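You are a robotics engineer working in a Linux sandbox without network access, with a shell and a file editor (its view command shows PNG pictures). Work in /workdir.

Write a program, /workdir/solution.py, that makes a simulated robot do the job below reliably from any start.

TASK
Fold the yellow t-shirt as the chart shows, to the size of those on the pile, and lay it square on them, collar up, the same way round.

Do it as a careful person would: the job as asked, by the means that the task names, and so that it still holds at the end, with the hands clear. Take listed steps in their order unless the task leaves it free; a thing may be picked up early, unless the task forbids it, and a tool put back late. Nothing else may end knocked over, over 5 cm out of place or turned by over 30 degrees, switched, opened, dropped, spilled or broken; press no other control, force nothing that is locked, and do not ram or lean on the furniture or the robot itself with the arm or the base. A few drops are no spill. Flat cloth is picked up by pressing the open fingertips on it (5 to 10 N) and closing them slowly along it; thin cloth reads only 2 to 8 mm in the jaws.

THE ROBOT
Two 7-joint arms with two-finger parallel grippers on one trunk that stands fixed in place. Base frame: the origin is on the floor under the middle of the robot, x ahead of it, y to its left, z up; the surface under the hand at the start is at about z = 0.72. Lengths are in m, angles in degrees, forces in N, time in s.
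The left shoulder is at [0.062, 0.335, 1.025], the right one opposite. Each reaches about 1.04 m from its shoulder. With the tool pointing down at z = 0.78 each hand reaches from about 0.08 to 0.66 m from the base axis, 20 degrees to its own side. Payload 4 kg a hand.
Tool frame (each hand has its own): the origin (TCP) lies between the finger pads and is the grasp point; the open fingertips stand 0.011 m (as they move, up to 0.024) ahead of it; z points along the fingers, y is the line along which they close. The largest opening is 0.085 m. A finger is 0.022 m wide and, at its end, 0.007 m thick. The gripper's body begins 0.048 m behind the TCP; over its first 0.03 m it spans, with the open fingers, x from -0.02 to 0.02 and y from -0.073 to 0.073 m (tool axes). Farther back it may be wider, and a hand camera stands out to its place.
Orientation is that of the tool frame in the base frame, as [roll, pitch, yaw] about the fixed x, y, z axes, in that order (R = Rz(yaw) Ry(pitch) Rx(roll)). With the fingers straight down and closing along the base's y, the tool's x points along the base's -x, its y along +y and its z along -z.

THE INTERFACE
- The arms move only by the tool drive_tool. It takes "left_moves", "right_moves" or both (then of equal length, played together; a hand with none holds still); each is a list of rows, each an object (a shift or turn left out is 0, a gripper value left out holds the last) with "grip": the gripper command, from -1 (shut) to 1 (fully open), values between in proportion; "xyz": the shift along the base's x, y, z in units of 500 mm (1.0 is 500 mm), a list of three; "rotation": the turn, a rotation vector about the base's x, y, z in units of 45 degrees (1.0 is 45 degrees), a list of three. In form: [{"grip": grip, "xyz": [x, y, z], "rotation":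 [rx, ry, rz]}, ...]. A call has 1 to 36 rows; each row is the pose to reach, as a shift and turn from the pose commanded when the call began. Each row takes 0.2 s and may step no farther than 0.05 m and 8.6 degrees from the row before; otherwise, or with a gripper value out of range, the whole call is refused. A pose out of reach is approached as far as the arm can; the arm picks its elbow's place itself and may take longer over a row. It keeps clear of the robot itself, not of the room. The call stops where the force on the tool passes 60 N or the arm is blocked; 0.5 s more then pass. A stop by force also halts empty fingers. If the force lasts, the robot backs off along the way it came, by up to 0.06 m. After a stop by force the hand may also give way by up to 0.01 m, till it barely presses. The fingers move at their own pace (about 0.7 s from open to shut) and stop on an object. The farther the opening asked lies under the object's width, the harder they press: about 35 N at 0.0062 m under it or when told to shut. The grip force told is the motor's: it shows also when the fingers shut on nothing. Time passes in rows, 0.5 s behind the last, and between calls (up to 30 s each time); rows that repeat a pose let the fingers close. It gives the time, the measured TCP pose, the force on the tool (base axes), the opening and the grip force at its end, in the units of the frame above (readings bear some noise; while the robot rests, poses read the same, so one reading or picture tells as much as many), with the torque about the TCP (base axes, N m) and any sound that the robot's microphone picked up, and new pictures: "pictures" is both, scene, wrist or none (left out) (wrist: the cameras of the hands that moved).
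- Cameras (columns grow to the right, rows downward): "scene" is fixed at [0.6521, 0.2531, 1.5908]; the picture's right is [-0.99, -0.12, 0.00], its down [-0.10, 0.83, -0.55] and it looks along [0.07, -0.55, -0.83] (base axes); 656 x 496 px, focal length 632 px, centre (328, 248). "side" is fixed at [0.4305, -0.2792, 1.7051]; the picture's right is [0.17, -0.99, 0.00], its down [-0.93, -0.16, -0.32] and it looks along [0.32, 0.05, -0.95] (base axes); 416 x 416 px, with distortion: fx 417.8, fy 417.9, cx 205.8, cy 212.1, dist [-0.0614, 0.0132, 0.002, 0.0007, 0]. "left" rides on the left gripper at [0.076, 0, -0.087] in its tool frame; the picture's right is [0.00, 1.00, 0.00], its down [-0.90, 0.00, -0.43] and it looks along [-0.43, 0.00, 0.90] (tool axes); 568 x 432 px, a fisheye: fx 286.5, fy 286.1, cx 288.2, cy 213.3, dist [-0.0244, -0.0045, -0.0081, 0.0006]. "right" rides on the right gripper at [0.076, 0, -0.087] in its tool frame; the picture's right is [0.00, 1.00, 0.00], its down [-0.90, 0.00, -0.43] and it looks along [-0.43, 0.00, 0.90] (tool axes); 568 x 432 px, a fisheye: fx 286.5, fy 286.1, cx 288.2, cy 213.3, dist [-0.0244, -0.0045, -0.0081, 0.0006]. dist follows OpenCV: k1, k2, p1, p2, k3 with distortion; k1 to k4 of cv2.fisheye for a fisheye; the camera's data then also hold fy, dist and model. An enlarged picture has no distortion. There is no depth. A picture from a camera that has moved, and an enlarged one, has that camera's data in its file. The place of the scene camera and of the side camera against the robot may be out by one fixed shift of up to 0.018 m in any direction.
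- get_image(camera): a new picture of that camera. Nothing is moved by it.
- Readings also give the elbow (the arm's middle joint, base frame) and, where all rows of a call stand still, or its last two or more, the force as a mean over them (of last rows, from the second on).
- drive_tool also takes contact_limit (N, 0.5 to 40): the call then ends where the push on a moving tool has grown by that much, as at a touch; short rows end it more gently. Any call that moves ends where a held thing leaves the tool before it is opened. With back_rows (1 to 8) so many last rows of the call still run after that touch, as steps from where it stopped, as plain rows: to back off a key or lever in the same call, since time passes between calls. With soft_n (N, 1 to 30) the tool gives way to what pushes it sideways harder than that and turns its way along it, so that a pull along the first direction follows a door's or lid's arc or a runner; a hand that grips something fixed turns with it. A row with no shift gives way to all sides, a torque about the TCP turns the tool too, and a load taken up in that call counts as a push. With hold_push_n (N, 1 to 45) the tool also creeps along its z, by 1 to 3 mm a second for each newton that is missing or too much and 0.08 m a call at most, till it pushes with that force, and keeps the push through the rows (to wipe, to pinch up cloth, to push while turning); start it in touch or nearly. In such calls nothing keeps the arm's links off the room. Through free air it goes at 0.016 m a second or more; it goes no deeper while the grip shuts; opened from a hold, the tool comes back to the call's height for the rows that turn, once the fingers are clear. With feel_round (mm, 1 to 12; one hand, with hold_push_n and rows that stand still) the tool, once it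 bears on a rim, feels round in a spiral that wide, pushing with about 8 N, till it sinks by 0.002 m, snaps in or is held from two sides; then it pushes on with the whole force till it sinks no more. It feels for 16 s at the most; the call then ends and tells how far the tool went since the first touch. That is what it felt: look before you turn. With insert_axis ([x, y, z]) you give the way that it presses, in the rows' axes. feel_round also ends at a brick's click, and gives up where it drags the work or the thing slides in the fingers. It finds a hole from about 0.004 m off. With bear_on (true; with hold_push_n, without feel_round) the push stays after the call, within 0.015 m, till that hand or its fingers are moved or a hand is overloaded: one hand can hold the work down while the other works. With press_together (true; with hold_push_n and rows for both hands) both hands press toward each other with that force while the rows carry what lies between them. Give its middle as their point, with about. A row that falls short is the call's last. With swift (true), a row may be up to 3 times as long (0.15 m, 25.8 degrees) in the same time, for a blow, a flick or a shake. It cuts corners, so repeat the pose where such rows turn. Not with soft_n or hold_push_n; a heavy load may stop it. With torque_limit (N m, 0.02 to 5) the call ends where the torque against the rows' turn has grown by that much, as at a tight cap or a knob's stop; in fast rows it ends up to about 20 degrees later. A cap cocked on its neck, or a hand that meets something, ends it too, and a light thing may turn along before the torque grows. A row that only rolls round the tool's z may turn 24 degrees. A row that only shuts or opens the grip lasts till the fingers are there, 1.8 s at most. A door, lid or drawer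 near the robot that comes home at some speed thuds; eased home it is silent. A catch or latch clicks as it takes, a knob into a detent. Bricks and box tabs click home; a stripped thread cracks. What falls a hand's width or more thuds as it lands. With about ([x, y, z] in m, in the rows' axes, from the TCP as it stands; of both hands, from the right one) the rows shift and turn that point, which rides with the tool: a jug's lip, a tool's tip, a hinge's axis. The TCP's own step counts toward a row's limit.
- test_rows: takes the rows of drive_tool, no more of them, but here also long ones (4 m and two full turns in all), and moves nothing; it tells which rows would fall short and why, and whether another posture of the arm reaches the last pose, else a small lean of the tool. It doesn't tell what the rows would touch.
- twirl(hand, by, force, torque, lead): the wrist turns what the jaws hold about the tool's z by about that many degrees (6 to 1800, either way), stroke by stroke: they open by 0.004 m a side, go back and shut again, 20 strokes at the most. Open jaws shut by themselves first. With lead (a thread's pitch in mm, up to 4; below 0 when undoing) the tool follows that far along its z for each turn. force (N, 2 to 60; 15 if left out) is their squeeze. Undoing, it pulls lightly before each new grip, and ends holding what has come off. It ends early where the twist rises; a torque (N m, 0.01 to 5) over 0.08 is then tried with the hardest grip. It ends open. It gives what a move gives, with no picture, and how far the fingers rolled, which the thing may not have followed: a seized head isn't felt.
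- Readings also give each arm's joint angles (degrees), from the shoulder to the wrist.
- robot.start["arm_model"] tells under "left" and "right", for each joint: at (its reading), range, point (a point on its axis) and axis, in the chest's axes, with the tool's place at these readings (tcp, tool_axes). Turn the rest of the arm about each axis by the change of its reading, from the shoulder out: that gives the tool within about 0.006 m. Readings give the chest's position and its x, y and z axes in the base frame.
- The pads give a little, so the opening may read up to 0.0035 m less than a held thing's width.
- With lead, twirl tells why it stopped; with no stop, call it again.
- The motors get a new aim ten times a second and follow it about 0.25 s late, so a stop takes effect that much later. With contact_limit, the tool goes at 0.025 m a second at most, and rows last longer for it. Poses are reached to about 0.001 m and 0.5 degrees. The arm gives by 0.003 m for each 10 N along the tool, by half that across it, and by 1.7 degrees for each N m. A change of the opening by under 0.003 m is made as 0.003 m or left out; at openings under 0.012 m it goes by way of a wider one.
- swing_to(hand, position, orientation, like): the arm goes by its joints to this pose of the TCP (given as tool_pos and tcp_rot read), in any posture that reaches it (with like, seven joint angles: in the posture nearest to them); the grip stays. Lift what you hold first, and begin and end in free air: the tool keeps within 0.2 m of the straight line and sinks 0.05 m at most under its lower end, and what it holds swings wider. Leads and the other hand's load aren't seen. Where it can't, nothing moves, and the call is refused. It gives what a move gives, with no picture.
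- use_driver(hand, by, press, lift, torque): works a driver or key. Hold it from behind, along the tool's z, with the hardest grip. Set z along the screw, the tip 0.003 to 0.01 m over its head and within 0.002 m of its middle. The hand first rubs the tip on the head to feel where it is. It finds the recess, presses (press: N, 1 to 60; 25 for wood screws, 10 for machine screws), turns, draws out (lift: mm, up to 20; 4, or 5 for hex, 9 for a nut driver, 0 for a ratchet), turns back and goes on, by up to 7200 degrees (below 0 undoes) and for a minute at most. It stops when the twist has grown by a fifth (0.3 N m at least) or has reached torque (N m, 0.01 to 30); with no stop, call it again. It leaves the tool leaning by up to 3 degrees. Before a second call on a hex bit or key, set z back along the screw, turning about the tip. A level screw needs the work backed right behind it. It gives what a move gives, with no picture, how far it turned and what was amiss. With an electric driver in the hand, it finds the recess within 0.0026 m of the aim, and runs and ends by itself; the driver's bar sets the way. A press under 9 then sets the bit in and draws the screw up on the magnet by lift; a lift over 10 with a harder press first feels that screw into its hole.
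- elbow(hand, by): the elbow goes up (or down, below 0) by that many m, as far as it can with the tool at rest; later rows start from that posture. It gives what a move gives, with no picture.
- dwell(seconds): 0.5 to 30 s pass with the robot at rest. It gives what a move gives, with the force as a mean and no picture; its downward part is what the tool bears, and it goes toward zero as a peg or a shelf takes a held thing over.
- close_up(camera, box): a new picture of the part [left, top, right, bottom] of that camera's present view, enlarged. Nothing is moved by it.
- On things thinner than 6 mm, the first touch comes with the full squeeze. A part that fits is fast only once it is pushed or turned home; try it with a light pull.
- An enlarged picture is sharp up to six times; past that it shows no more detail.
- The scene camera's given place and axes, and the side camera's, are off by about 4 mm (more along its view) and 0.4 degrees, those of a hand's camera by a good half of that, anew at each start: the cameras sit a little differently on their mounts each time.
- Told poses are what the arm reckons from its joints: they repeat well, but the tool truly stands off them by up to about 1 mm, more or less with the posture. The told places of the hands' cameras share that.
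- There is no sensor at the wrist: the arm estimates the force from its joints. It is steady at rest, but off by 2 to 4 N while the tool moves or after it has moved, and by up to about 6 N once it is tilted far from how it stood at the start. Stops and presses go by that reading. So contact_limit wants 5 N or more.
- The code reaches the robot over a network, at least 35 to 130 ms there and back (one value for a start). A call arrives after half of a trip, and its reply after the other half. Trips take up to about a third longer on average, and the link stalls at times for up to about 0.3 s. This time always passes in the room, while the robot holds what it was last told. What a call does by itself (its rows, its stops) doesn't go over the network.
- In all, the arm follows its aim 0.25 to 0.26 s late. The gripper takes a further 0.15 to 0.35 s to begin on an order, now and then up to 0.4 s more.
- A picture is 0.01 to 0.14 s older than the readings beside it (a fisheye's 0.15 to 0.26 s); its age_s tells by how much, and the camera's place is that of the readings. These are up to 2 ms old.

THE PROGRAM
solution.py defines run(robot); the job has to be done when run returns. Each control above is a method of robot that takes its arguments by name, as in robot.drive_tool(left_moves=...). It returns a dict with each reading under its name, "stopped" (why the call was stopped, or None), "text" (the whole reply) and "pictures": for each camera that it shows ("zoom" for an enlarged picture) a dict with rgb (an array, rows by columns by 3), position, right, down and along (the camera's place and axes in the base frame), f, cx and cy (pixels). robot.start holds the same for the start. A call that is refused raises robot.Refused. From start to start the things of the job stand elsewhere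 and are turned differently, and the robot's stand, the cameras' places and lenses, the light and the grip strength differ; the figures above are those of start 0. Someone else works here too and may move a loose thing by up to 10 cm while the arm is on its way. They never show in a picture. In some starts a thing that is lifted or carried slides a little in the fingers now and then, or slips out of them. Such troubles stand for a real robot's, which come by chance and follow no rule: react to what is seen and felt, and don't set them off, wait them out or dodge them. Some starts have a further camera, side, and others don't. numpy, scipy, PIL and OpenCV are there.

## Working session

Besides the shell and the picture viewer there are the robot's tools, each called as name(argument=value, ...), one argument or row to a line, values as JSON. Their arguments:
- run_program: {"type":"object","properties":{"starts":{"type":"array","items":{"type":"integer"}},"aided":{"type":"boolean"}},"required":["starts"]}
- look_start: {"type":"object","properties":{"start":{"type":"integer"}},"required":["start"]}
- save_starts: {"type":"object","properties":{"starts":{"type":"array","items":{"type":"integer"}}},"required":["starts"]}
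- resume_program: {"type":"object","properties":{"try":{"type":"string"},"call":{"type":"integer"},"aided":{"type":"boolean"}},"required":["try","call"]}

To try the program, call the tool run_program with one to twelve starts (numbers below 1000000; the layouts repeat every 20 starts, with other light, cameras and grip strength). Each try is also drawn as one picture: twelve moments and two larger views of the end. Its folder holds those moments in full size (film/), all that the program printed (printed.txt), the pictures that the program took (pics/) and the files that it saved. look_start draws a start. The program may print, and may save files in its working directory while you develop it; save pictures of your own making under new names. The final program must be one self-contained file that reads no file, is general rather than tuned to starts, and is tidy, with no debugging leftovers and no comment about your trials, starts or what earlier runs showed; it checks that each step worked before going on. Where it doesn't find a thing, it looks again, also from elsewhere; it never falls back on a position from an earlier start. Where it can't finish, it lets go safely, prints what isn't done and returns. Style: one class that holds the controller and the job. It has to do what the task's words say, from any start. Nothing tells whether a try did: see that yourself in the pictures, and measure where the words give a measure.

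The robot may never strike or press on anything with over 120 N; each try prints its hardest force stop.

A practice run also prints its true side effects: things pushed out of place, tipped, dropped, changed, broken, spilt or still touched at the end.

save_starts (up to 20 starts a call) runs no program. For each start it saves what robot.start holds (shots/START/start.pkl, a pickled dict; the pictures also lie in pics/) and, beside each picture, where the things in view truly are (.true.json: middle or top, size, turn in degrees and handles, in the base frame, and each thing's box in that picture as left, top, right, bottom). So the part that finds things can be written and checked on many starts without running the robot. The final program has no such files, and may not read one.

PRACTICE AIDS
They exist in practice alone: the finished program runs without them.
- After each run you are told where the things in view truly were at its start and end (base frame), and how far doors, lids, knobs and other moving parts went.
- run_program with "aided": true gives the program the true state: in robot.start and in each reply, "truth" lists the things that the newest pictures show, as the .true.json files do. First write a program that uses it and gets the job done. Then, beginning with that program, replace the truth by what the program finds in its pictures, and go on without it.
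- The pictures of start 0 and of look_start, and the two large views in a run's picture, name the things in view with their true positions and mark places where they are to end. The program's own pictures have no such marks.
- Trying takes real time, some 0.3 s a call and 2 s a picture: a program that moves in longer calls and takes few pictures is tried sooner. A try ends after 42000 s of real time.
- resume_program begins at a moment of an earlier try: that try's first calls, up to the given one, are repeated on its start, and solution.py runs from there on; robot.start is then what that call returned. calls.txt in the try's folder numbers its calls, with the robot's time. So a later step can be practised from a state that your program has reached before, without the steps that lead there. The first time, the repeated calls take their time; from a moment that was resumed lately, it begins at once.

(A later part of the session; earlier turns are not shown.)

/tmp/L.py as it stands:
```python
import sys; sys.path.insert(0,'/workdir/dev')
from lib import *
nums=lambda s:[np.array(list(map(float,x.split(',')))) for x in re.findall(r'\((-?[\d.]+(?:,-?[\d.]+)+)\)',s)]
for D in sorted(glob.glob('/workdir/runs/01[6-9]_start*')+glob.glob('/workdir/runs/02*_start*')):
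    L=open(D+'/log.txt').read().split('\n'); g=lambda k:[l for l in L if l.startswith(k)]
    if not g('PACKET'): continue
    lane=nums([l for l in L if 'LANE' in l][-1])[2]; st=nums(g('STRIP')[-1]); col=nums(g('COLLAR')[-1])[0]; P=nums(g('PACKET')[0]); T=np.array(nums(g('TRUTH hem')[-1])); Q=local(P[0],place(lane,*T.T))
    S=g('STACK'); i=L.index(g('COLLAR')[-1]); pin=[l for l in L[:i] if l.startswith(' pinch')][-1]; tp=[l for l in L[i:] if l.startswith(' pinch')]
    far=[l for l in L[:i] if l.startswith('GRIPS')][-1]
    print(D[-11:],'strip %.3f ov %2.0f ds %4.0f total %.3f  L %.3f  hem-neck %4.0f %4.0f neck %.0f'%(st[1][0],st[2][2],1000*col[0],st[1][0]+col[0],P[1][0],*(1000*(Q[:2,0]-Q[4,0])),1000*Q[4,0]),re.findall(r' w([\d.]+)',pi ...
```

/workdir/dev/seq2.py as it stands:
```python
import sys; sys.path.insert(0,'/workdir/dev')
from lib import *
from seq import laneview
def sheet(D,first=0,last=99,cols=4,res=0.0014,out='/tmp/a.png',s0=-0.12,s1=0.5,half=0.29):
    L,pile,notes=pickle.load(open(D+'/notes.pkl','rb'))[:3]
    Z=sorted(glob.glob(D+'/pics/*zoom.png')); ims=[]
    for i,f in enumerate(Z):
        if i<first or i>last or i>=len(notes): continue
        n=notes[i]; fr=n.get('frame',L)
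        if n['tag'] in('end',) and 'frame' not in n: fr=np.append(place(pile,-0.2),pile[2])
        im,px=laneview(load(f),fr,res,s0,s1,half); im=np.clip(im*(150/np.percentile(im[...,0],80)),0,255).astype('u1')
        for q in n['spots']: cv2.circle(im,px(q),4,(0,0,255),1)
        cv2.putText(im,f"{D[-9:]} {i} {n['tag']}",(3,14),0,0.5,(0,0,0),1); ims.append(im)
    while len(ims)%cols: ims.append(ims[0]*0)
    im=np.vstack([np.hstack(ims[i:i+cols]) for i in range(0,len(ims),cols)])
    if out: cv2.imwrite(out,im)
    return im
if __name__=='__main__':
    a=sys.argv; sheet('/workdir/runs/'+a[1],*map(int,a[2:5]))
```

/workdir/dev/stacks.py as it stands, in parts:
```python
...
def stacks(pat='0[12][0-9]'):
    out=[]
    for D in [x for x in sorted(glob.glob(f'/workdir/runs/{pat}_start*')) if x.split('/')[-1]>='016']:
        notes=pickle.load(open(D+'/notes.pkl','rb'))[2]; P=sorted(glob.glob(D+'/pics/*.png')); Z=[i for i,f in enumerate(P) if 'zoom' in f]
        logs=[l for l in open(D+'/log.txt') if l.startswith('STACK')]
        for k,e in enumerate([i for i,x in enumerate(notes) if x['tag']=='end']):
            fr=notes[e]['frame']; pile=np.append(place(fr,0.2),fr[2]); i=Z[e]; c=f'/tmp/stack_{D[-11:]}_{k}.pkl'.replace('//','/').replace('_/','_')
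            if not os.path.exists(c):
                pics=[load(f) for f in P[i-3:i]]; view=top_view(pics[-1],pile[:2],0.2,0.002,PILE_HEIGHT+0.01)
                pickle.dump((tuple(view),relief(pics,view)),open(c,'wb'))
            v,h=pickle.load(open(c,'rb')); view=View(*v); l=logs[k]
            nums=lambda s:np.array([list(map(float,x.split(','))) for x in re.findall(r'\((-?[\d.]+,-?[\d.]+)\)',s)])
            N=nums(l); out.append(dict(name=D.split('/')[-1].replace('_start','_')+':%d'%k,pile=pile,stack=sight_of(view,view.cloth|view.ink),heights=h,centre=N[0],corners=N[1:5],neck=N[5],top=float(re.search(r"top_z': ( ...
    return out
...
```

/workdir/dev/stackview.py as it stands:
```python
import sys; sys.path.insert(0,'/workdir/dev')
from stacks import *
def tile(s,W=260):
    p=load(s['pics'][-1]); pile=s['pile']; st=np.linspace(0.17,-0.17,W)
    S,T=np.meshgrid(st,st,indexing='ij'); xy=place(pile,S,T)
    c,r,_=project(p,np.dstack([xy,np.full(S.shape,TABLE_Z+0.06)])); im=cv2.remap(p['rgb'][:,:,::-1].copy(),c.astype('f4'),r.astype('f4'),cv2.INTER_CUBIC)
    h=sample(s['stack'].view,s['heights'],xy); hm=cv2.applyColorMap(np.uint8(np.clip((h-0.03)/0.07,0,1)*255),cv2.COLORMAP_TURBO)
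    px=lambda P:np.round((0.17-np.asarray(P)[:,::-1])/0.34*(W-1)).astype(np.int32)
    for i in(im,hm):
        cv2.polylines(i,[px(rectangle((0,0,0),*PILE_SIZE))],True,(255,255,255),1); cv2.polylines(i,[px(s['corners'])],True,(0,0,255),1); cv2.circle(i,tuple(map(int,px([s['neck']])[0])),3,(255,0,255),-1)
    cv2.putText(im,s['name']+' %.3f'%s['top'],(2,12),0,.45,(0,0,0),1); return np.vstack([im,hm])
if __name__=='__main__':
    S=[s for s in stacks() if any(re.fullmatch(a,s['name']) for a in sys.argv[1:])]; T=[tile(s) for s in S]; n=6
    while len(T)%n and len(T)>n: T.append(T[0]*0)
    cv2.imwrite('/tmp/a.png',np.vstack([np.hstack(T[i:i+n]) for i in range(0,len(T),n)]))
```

```bash
cd /workdir; for n in 62 65 66 167 71 74 78 89; do echo == $n; grep -E '^(HOLD|FIT T|STRIP|SETBACK|PACKET|OVER|END|TIMEUP|TAKEN|  !!|Trace)' runs/019_start$n/log.txt | grep -v 'held thing left' | sed -E 's/^HOLD (\S+) lay.*match (\S+) area (\S+)/\1(\2,\3)/' | cut -c1-200 | awk '/^[A-Za-z]+\(/{printf "%s ",$0; next}{print}'; done
```

```text
== 62
H(0.27,0.033) T(0.27,0.094) F(0.68,0.101) FIT True (-.005,.013) 1 err 0.0071 hem 0.021
STRIP (.763,.296,3.874) (.411,.181) over (4,4,8,7)
PACKET (.694,.280,3.374) (.218,.183) over (4,4,10,1)
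PACKET (.711,.255,155.000) (.217,.183) over (6,2,11,3)
OVER (18,-4,-14,5) True H (60,72,88,90,92,92) mis 0.034
OVER (19,-8,-13,11) True H (60,68,80,84,84,84) mis 0.018
OVER (20,-4,-14,8) True H (60,68,82,84,84,86) mis 0.018
TAKEN OFF 79 min
N(0.24,0.041) N(0.48,0.083) N(0.48,0.101) T(0.63,0.125) F(0.86,0.117) FIT True (.002,-.000) 0 err 0.0058 hem 0.010
TIMEUP
== 65
H(0.28,0.034) T(0.34,0.099) F(0.60,0.106) FIT True (.001,.012) -1 err 0.0068 hem 0.010
STRIP (.814,-.215,19.693) (.423,.184) over (1,4,9,3)
PACKET (.741,-.249,22.693) (.232,.187) over (3,5,9,6)
PACKET (.688,-.235,191.500) (.234,.189) over (2,6,10,6)
OVER (-6,8,-12,12) True H (64,72,78,102,110,118) mis 0.023
OVER (-6,9,7,12) True H (62,66,72,74,74,74) mis 0.014
OVER (-6,9,7,12) True H (62,68,72,74,74,76) mis 0.014
TAKEN OFF 80 min
H(0.16,0.034) T(0.34,0.066) F(0.51,0.075) N(0.67,0.139) T(0.69,0.131) TIMEUP
== 66
H(0.27,0.034) T(0.36,0.092) F(0.52,0.087) FIT True (.004,-.010) 1 err 0.0054 hem 0.017
STRIP (.770,.116,11.818) (.414,.188) over (7,7,10,5)
PACKET (.697,.101,15.318) (.220,.191) over (3,6,12,3)
PACKET (.655,.013,182.500) (.225,.191) over (4,6,13,3)
OVER (6,11,-12,15) True H (58,64,74,76,76,78) mis 0.024
OVER (-8,9,15,10) True H (60,70,78,84,84,84) mis 0.032
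OVER (-8,10,14,11) True H (60,68,76,80,82,82) mis 0.033
TAKEN OFF 78 min
N(0.18,0.041) T(0.55,0.085) F(0.70,0.093) N(0.85,0.137) T(0.74,0.135) F(0.74,0.116) TIMEUP
== 167
H(0.28,0.034) T(0.37,0.101) F(0.63,0.101) FIT True (-.003,.013) 4 err 0.0073 hem 0.017
STRIP (.757,.138,13.481) (.422,.186) over (6,3,12,2)
PACKET (.702,.115,12.981) (.209,.185) over (3,2,12,4)
PACKET (.653,.007,181.000) (.214,.188) over (3,2,14,1)
OVER (5,7,-10,-2) True H (64,74,80,84,84,86) mis 0.045
TAKEN OFF 70 min
N(0.29,0.041) T(0.66,0.094) F(0.50,0.098) T(0.61,0.124) F(0.71,0.109) T(0.92,0.139) FIT True (.045,-.007) -0 err 0.0076 hem 0.008
TIMEUP
== 71
H(0.27,0.035) T(0.34,0.090) F(0.59,0.085) FIT True (-.003,.018) 2 err 0.0065 hem 0.012
STRIP (.741,.283,1.068) (.420,.192) over (1,3,10,4)
PACKET (.664,.289,1.068) (.230,.190) over (3,4,9,3)
PACKET (.657,.165,177.000) (.233,.193) over (4,3,10,2)
OVER (-4,10,5,10) True H (66,70,76,82,84,84) mis 0.010
OVER (-3,8,1,12) True H (64,70,72,76,76,76) mis 0.011
OVER (-4,8,3,12) True H (64,68,70,74,76,76) mis 0.011
TAKEN OFF 81 min
H(0.26,0.032) T(0.55,0.085) N(0.41,0.079) SETBACK the fingers have missed the cloth
N(0.37,0.078) T(0.75,0.116) TIMEUP
== 74
H(0.27,0.034) T(0.30,0.080) F(0.54,0.085) T(0.78,0.133) F(0.79,0.132) FIT True (.008,.003) 3 err 0.0066 hem 0.008
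STRIP (.716,.430,3.485) (.416,.198) over (7,3,11,11)
PACKET (.652,.405,-.015) (.221,.196) over (6,2,12,8)
PACKET (.646,.399,174.000) (.224,.198) over (8,2,11,6)
OVER (15,-3,-15,15) True H (58,68,74,80,82,84) mis 0.040
OVER (-9,2,23,7) True H (58,66,78,86,86,88) mis 0.025
OVER (-9,4,36,10) True H (60,72,82,92,94,94) mis 0.139
TAKEN OFF 94 min
N(0.28,0.048) N(0.46,0.086) T(0.58,0.095) F(0.67,0.115) TIMEUP
== 78
H(0.28,0.035) T(0.24,0.100) F(0.69,0.102) FIT True (-.003,-.010) 2 err 0.0078 hem 0.014
STRIP (.742,.273,4.430) (.425,.207) over (8,5,13,3)
SETBACK the sides are not folded to the pile's width
PACKET (.674,.253,-.070) (.221,.206) over (4,2,13,4)
PACKET (.643,.173,178.000) (.222,.210) over (2,5,15,1)
SETBACK the shirt is not folded square and to the pile's size
OVER (9,13,-14,24) True H (58,66,74,76,96,106) mis 0.022
OVER (10,11,-14,25) True H (56,66,74,76,78,94) mis 0.022
OVER (10,11,-14,25) True H (56,66,72,76,76,90) mis 0.023
TAKEN OFF 75 min
N(0.27,0.046) T(0.59,0.094) F(0.49,0.086) T(0.57,0.120) F(0.85,0.123) FIT True (.014,.018) -2 err 0.0083 hem 0.004
STRIP (.745,.284,-.263) (.420,.191) over (3,1,9,2)
TIMEUP
== 89
slide(0.27,0.034) H(0.27,0.037) T(0.26,0.081) F(0.61,0.096) F(0.67,0.130) F(0.88,0.133) FIT True (-.007,.011) 1 err 0.0055 hem 0.023
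STRIP (.739,.401,-.760) (.407,.188) over (5,3,12,6)
PACKET (.680,.390,-.260) (.211,.186) over (4,6,13,8)
PACKET (.710,.379,165.500) (.214,.188) over (4,3,8,4)
OVER (6,9,-16,1) True H (58,62,68,72,72,76) mis 0.044
OVER (7,9,-15,2) True H (60,64,72,74,74,74) mis 0.020
OVER (8,7,-16,1) True H (58,62,70,72,74,74) mis 0.021
TAKEN OFF 92 min
H(0.20,0.038) T(0.34,0.046) F(0.37,0.096) T(0.55,0.121) SETBACK the fingers have missed the cloth
TIMEUP
```

```bash
cd /workdir; sed -i "s/pics=\[load(f) for f in P\[i-3:i\]\]/pics=[load(f) for f in P[i-(4 if D.split('\/')[-1]>='019' else 3):i]]/" dev/stacks.py; python3 dev/stackview.py '019_(62|65|66|167):.'; cp /tmp/a.png /tmp/b.png;  python3 dev/stackview.py '019_(71|74|78|89):.'
```

```text
(no output)
```

View /tmp/b.png

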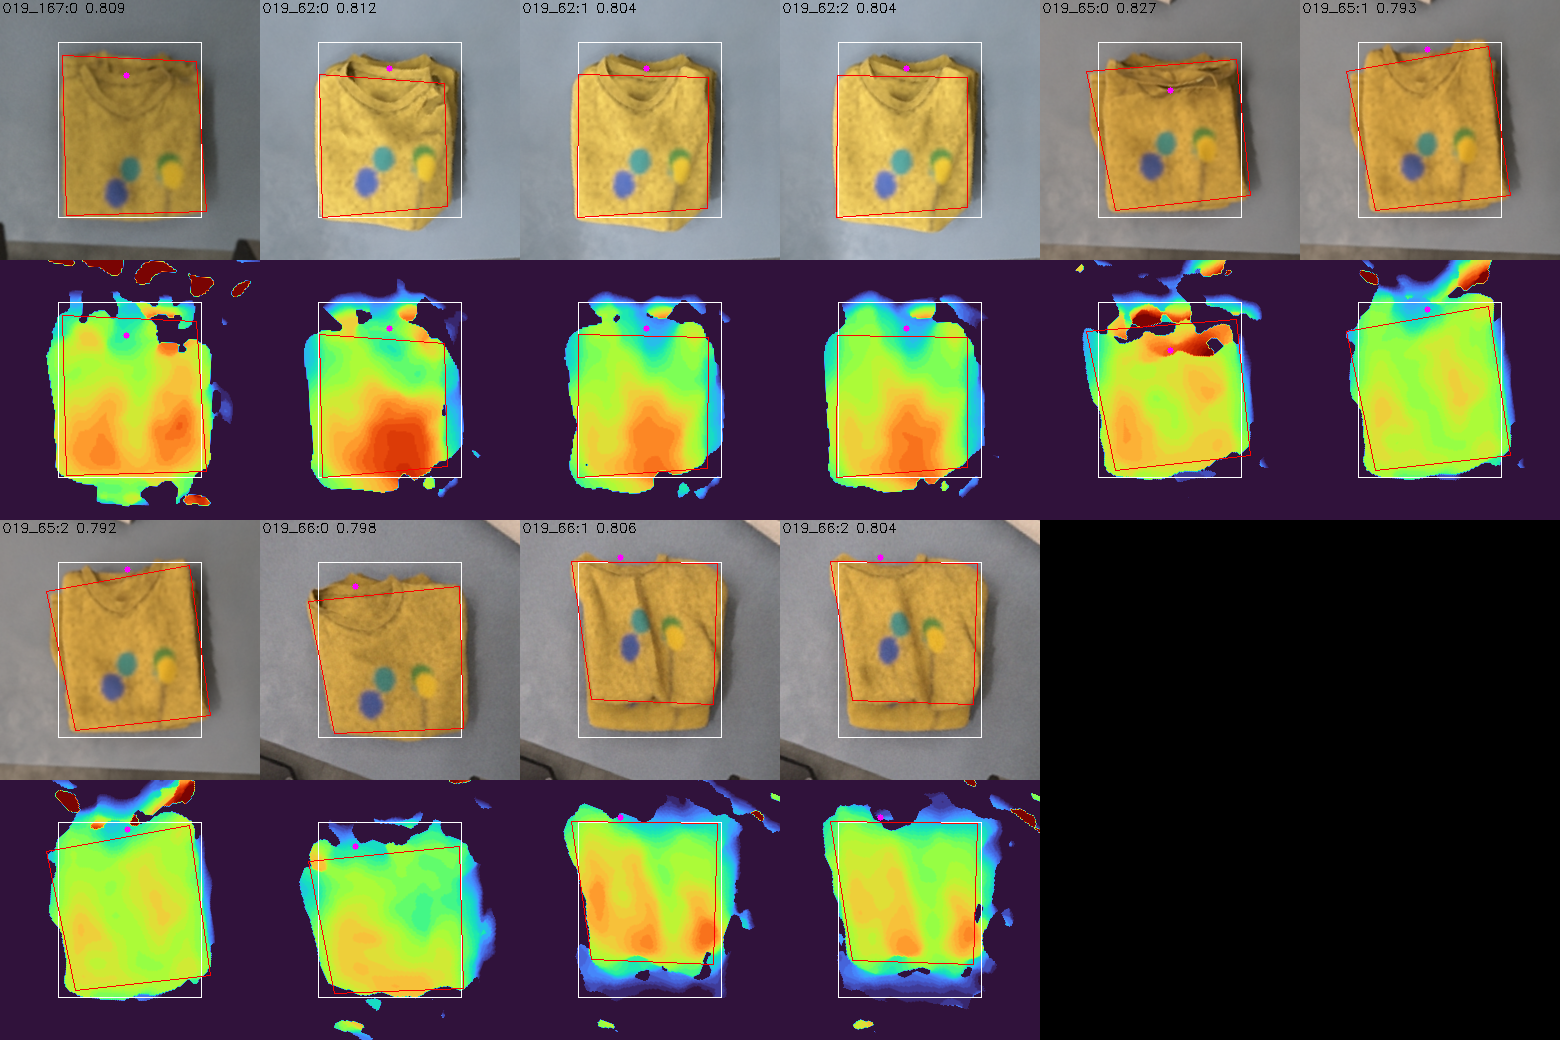

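View /tmp/a.png

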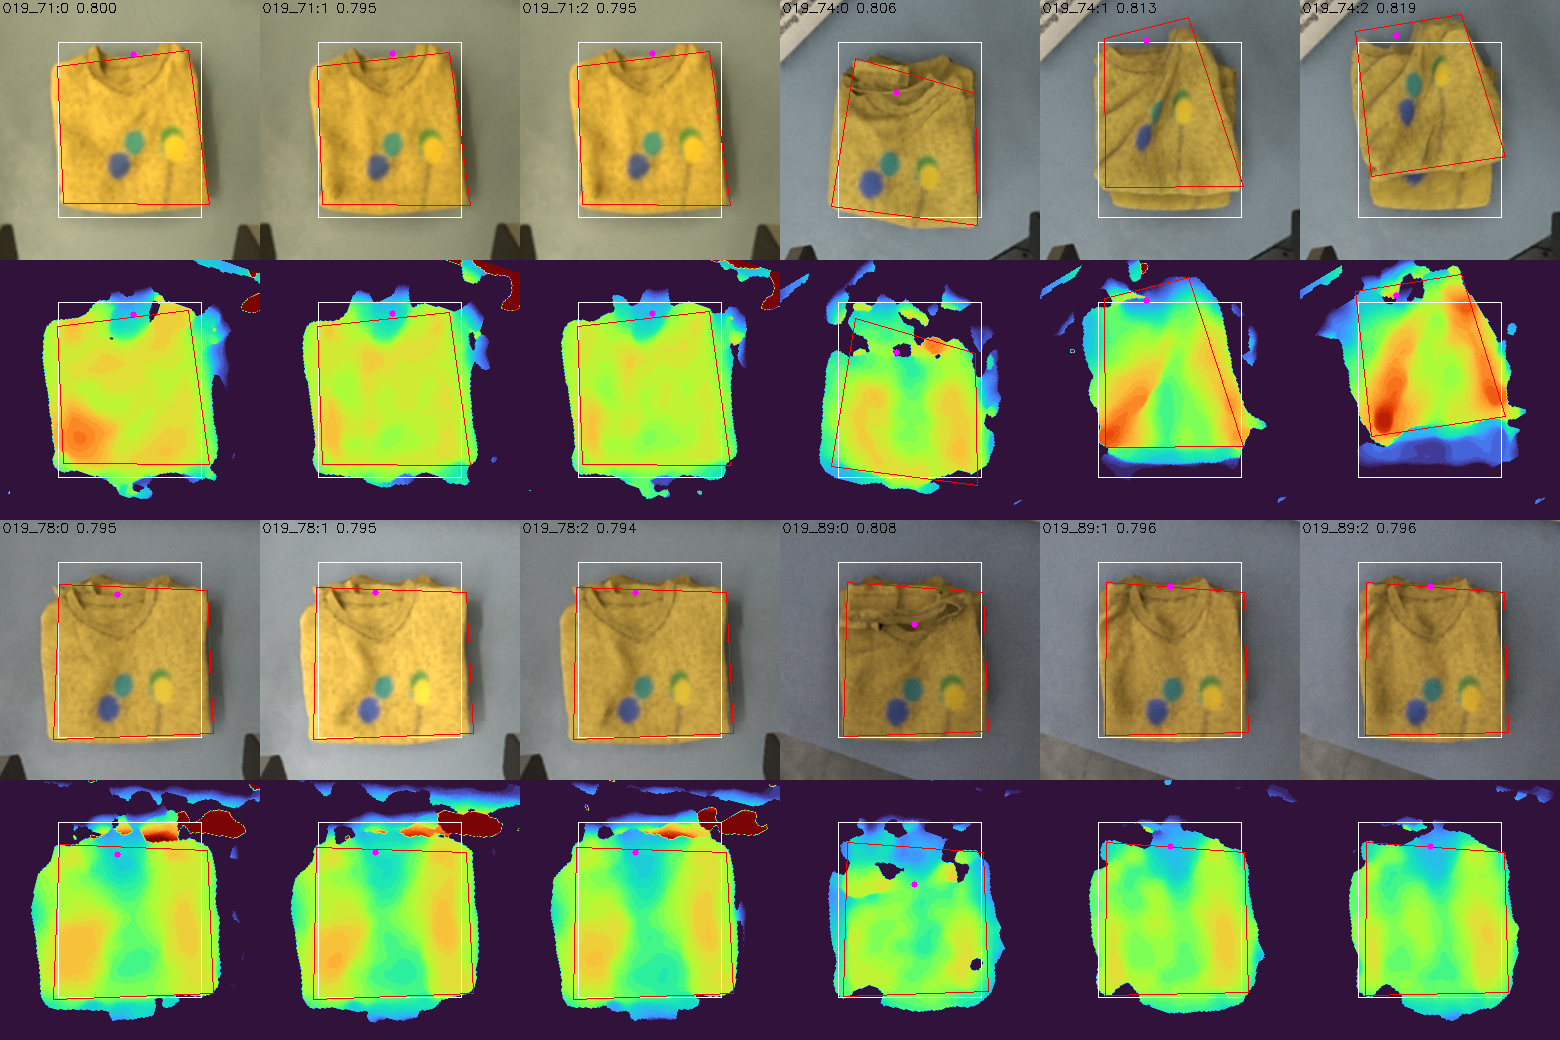

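```bash
cd /workdir; for n in 62 65 66 71 74 78 89; do echo == $n; grep -E '^ smooth' runs/019_start$n/log.txt | sed -E 's/ J\([^)]*\)//g' | cut -c1-120; done
```

```text
== 62
 smooth 1r 27s t=206 L(.649,-.041,.788) F(1,0,-0) w85.1
 smooth 1r 57s t=208 L(.649,-.042,.783) F(0,0,2) w85.1
 smooth 1r 29s t=208 L(.649,-.042,.782) F(1,-0,4) w85.5
 smooth 8r 97s t=211 R(.847,-.049,.782) F(-1,0,2) w85.1
 smooth 1r 25s t=212 L(.649,-.040,.824) F(1,1,-0) w85.1 R(.846,-.050,.826) F(-0,2,1) w85.1
 smooth 1r 18s t=230 L(.653,-.040,.787) F(1,-0,0) w85.1
 smooth 1r 52s t=231 L(.653,-.039,.785) F(-0,-1,4) w85.5
 smooth 1r 27s t=232 L(.654,-.039,.784) F(-1,0,5) w85.5
 smooth 8r 111s t=235 R(.847,-.038,.782) F(-2,2,3) w85.1
 smooth 1r 36s t=236 L(.653,-.040,.825) F(1,1,-2) w85.1 R(.846,-.038,.825) F(-1,1,2) w85.1
== 65
 smooth 1r 17s t=228 L(.405,-.424,.788) F(0,-3,-0) w85.1
 smooth 1r 52s t=230 L(.405,-.425,.778) F(-1,-2,2) w85.1
 smooth 1r 36s t=231 L(.405,-.425,.778) F(-0,-1,4) w85.1
 smooth 8r 85s t=233 R(.543,-.552,.778) F(-1,-1,0) w85.1
 smooth 1r 37s t=234 L(.405,-.425,.818) F(0,-2,0) w85.1 R(.543,-.551,.823) F(-0,-0,-1) w85.1
 smooth 1r 15s t=253 L(.404,-.424,.787) F(-0,-1,-0) w85.1
 smooth 1r 47s t=254 L(.405,-.424,.778) F(-1,-2,2) w85.1
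 smooth 1r 28s t=255 L(.405,-.424,.777) F(-2,-1,4) w85.1
 smooth 8r 87s t=257 R(.552,-.543,.779) F(0,0,-0) w85.1
 smooth 1r 27s t=258 L(.405,-.423,.817) F(-2,-2,-0) w85.1 R(.551,-.543,.823) F(-1,-2,-1) w85.1
== 66
 smooth 1r 27s t=195 L(.598,-.321,.788) F(0,-3,2) w84.8
 smooth 1r 52s t=196 L(.598,-.322,.781) F(-1,-1,4) w85.3
 smooth 1r 26s t=197 L(.598,-.322,.780) F(1,-1,6) w85.3
 smooth 8r 100s t=199 R(.777,-.254,.777) F(-4,-2,2) w85.3
 smooth 1r 27s t=200 L(.597,-.320,.818) F(0,-1,-1) w84.8 R(.780,-.252,.822) F(1,2,1) w85.3
 smooth 1r 17s t=217 L(.623,-.311,.787) F(-1,-1,0) w84.8
 smooth 1r 46s t=218 L(.624,-.311,.780) F(-1,-2,2) w85.3
 smooth 1r 21s t=219 L(.624,-.311,.779) F(-1,-0,5) w85.3
 smooth 7r 78s t=221 R(.775,-.242,.778) F(1,2,2) w85.3
 smooth 1r 19s t=222 L(.622,-.310,.819) F(-1,-3,-1) w84.8 R(.775,-.242,.822) F(-0,4,1) w85.3
== 71
 smooth 1r 27s t=203 L(.653,-.127,.788) F(1,-2,2) w85.2
 smooth 1r 55s t=205 L(.653,-.128,.778) F(2,-0,4) w85.2
 smooth 1r 28s t=205 L(.653,-.128,.778) F(2,0,6) w85.2
 smooth 8r 77s t=208 R(.832,-.064,.781) F(-0,0,1) w84.8
 smooth 1r 32s t=209 L(.652,-.128,.818) F(1,-1,-0) w85.2 R(.831,-.065,.824) F(-0,-1,1) w84.8
 smooth 1r 12s t=226 L(.650,-.126,.787) F(1,-2,1) w85.2
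 smooth 1r 53s t=228 L(.650,-.127,.779) F(2,-2,2) w85.2
 smooth 1r 24s t=228 L(.650,-.126,.778) F(2,-2,5) w85.2
 smooth 8r 99s t=231 R(.827,-.054,.782) F(0,-0,-0) w84.8
 smooth 1r 36s t=233 L(.649,-.127,.820) F(1,-1,1) w85.2 R(.826,-.054,.826) F(0,0,0) w84.8
== 74
 smooth 1r 25s t=275 R(.636,.107,.788) F(1,-3,-2) w85.2
 smooth 1r 60s t=277 R(.637,.107,.780) F(2,-1,-1) w85.2
 smooth 1r 37s t=278 R(.637,.107,.779) F(2,-0,1) w85.2
 smooth 8r 108s t=280 L(.805,.009,.779) F(-6,8,-1) w85.6
 smooth 1r 29s t=280 L(.807,.006,.826) F(1,2,-2) w85.2 R(.636,.106,.820) F(1,-0,-2) w85.2
 smooth 1r 24s t=301 R(.659,.093,.788) F(1,-2,-3) w85.2
 smooth 1r 51s t=302 R(.660,.093,.781) F(1,-3,-1) w85.2
 smooth 1r 27s t=303 R(.660,.093,.780) F(-1,-2,2) w85.6
 smooth 7r 92s t=305 L(.811,.018,.780) F(-4,6,1) w85.9
 smooth 1r 30s t=305 L(.812,.016,.825) F(0,2,-2) w85.2 R(.659,.092,.819) F(0,-1,-4) w85.2
== 78
 smooth 1r 20s t=207 L(.661,-.108,.789) F(-0,2,0) w85.2
 smooth 1r 52s t=209 L(.662,-.108,.777) F(-0,2,0) w85.2
 smooth 1r 24s t=210 L(.662,-.108,.776) F(1,0,4) w85.2
 smooth 8r 69s t=212 R(.856,-.059,.783) F(0,-1,0) w84.8
 smooth 1r 32s t=214 L(.662,-.107,.818) F(-0,1,-0) w85.2 R(.855,-.058,.824) F(-2,1,1) w84.8
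 smooth 1r 14s t=233 L(.656,-.109,.787) F(-2,2,-0) w85.2
 smooth 1r 51s t=234 L(.656,-.109,.777) F(-0,0,3) w85.2
 smooth 1r 29s t=235 L(.656,-.109,.776) F(-0,-0,4) w85.2
 smooth 8r 85s t=237 R(.853,-.046,.783) F(-2,-0,2) w84.8
 smooth 1r 36s t=239 L(.656,-.109,.818) F(-1,1,0) w85.2 R(.852,-.047,.826) F(1,0,0) w84.8
== 89
 smooth 1r 22s t=274 R(.644,.056,.788) F(-2,1,-1) w85.2
 smooth 1r 64s t=276 R(.645,.056,.781) F(-2,-0,1) w85.2
 smooth 1r 37s t=277 R(.644,.056,.780) F(-2,-1,4) w85.2
 smooth 8r 102s t=279 L(.822,.118,.780) F(2,-0,-1) w85.2
 smooth 1r 24s t=280 L(.822,.118,.824) F(-2,-2,-4) w84.8 R(.644,.056,.822) F(-2,1,-2) w85.2
 smooth 1r 14s t=296 R(.634,.053,.787) F(-2,0,-2) w85.2
 smooth 1r 55s t=298 R(.635,.053,.781) F(-4,0,1) w85.2
 smooth 1r 33s t=298 R(.635,.053,.780) F(-3,-0,5) w85.2
 smooth 8r 96s t=301 L(.820,.130,.782) F(-0,-2,0) w85.2
 smooth 1r 27s t=301 L(.819,.130,.827) F(1,-1,-3) w85.2 R(.634,.053,.821) F(-2,0,-2) w85.2
```

```bash
cd /workdir; python3 /tmp/L.py | tail -8 | cut -c1-200; ls runs/019_start65 runs/019_start65/pics | head -20; python3 dev/seq2.py 019_start65 9 18 5
```

```text
19_start167 strip 0.422 ov 12 ds    7 total 0.429  L 0.209  hem-neck  -62  -43 neck 101 ['6.7', '3.2'] ['2.3', '2.1'] r f103 s(-2,26) l f103 s(7,-13) (array([0.071, 0.005]), '0.809')
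019_start62 strip 0.411 ov  8 ds    8 total 0.419  L 0.218  hem-neck  -26  -62 neck 109 ['4.8', '4.4'] ['3.0', '4.4'] r f94 s(2,26) l f94 s(5,-14) (array([0.081, 0.001]), '0.812')
019_start65 strip 0.423 ov  9 ds   -9 total 0.414  L 0.232  hem-neck  -58  -47 neck 115 ['6.5', '3.2'] ['4.0', '3.2'] l f-70 s(13,-23) r f-70 s(-0,15) (array([ 0.052, -0.001]), '0.827')
019_start66 strip 0.414 ov 10 ds   -4 total 0.410  L 0.220  hem-neck  -98  -46 neck 109 ['4.3', '4.8'] ['3.2', '2.8'] r f102 s(-1,26) l f102 s(7,-13) (array([0.084, 0.045]), '0.798')
019_start71 strip 0.420 ov 10 ds   -4 total 0.416  L 0.230  hem-neck  -41  -60 neck 117 ['3.6', '4.4'] ['4.0', '3.2'] r f91 s(4,26) l f91 s(5,-14) (array([ 0.099, -0.004]), '0.8')
019_start74 strip 0.416 ov 11 ds   12 total 0.428  L 0.221  hem-neck  -21  -57 neck 124 ['5.3', '3.2'] ['2.9', '3.2'] r f93 s(2,26) l f93 s(5,-14) (array([0.049, 0.018]), '0.806')
019_start78 strip 0.420 ov  9 ds    1 total 0.421  L 0.221  hem-neck  -13  -58 neck 115 ['5.3', '3.2'] ['1.6', '1.9'] r f94 s(2,26) l f94 s(5,-14) (array([0.073, 0.016]), '0.795')
019_start89 strip 0.407 ov 12 ds   20 total 0.427  L 0.211  hem-neck  -20  -24 neck 110 ['5.3', '3.6'] ['0.0', '3.6'] r f89 s(5,26) l f89 s(4,-14) (array([ 0.034, -0.006]), '0.808')
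runs/019_start65:
calls.txt
film
film.png
log.txt
notes.pkl
pics
printed.txt
solution.py

runs/019_start65/pics:
000_left.json
000_left.png
000_right.json
000_right.png
000_scene.json
000_scene.png
000_side.json
000_side.png
005_left.json
```

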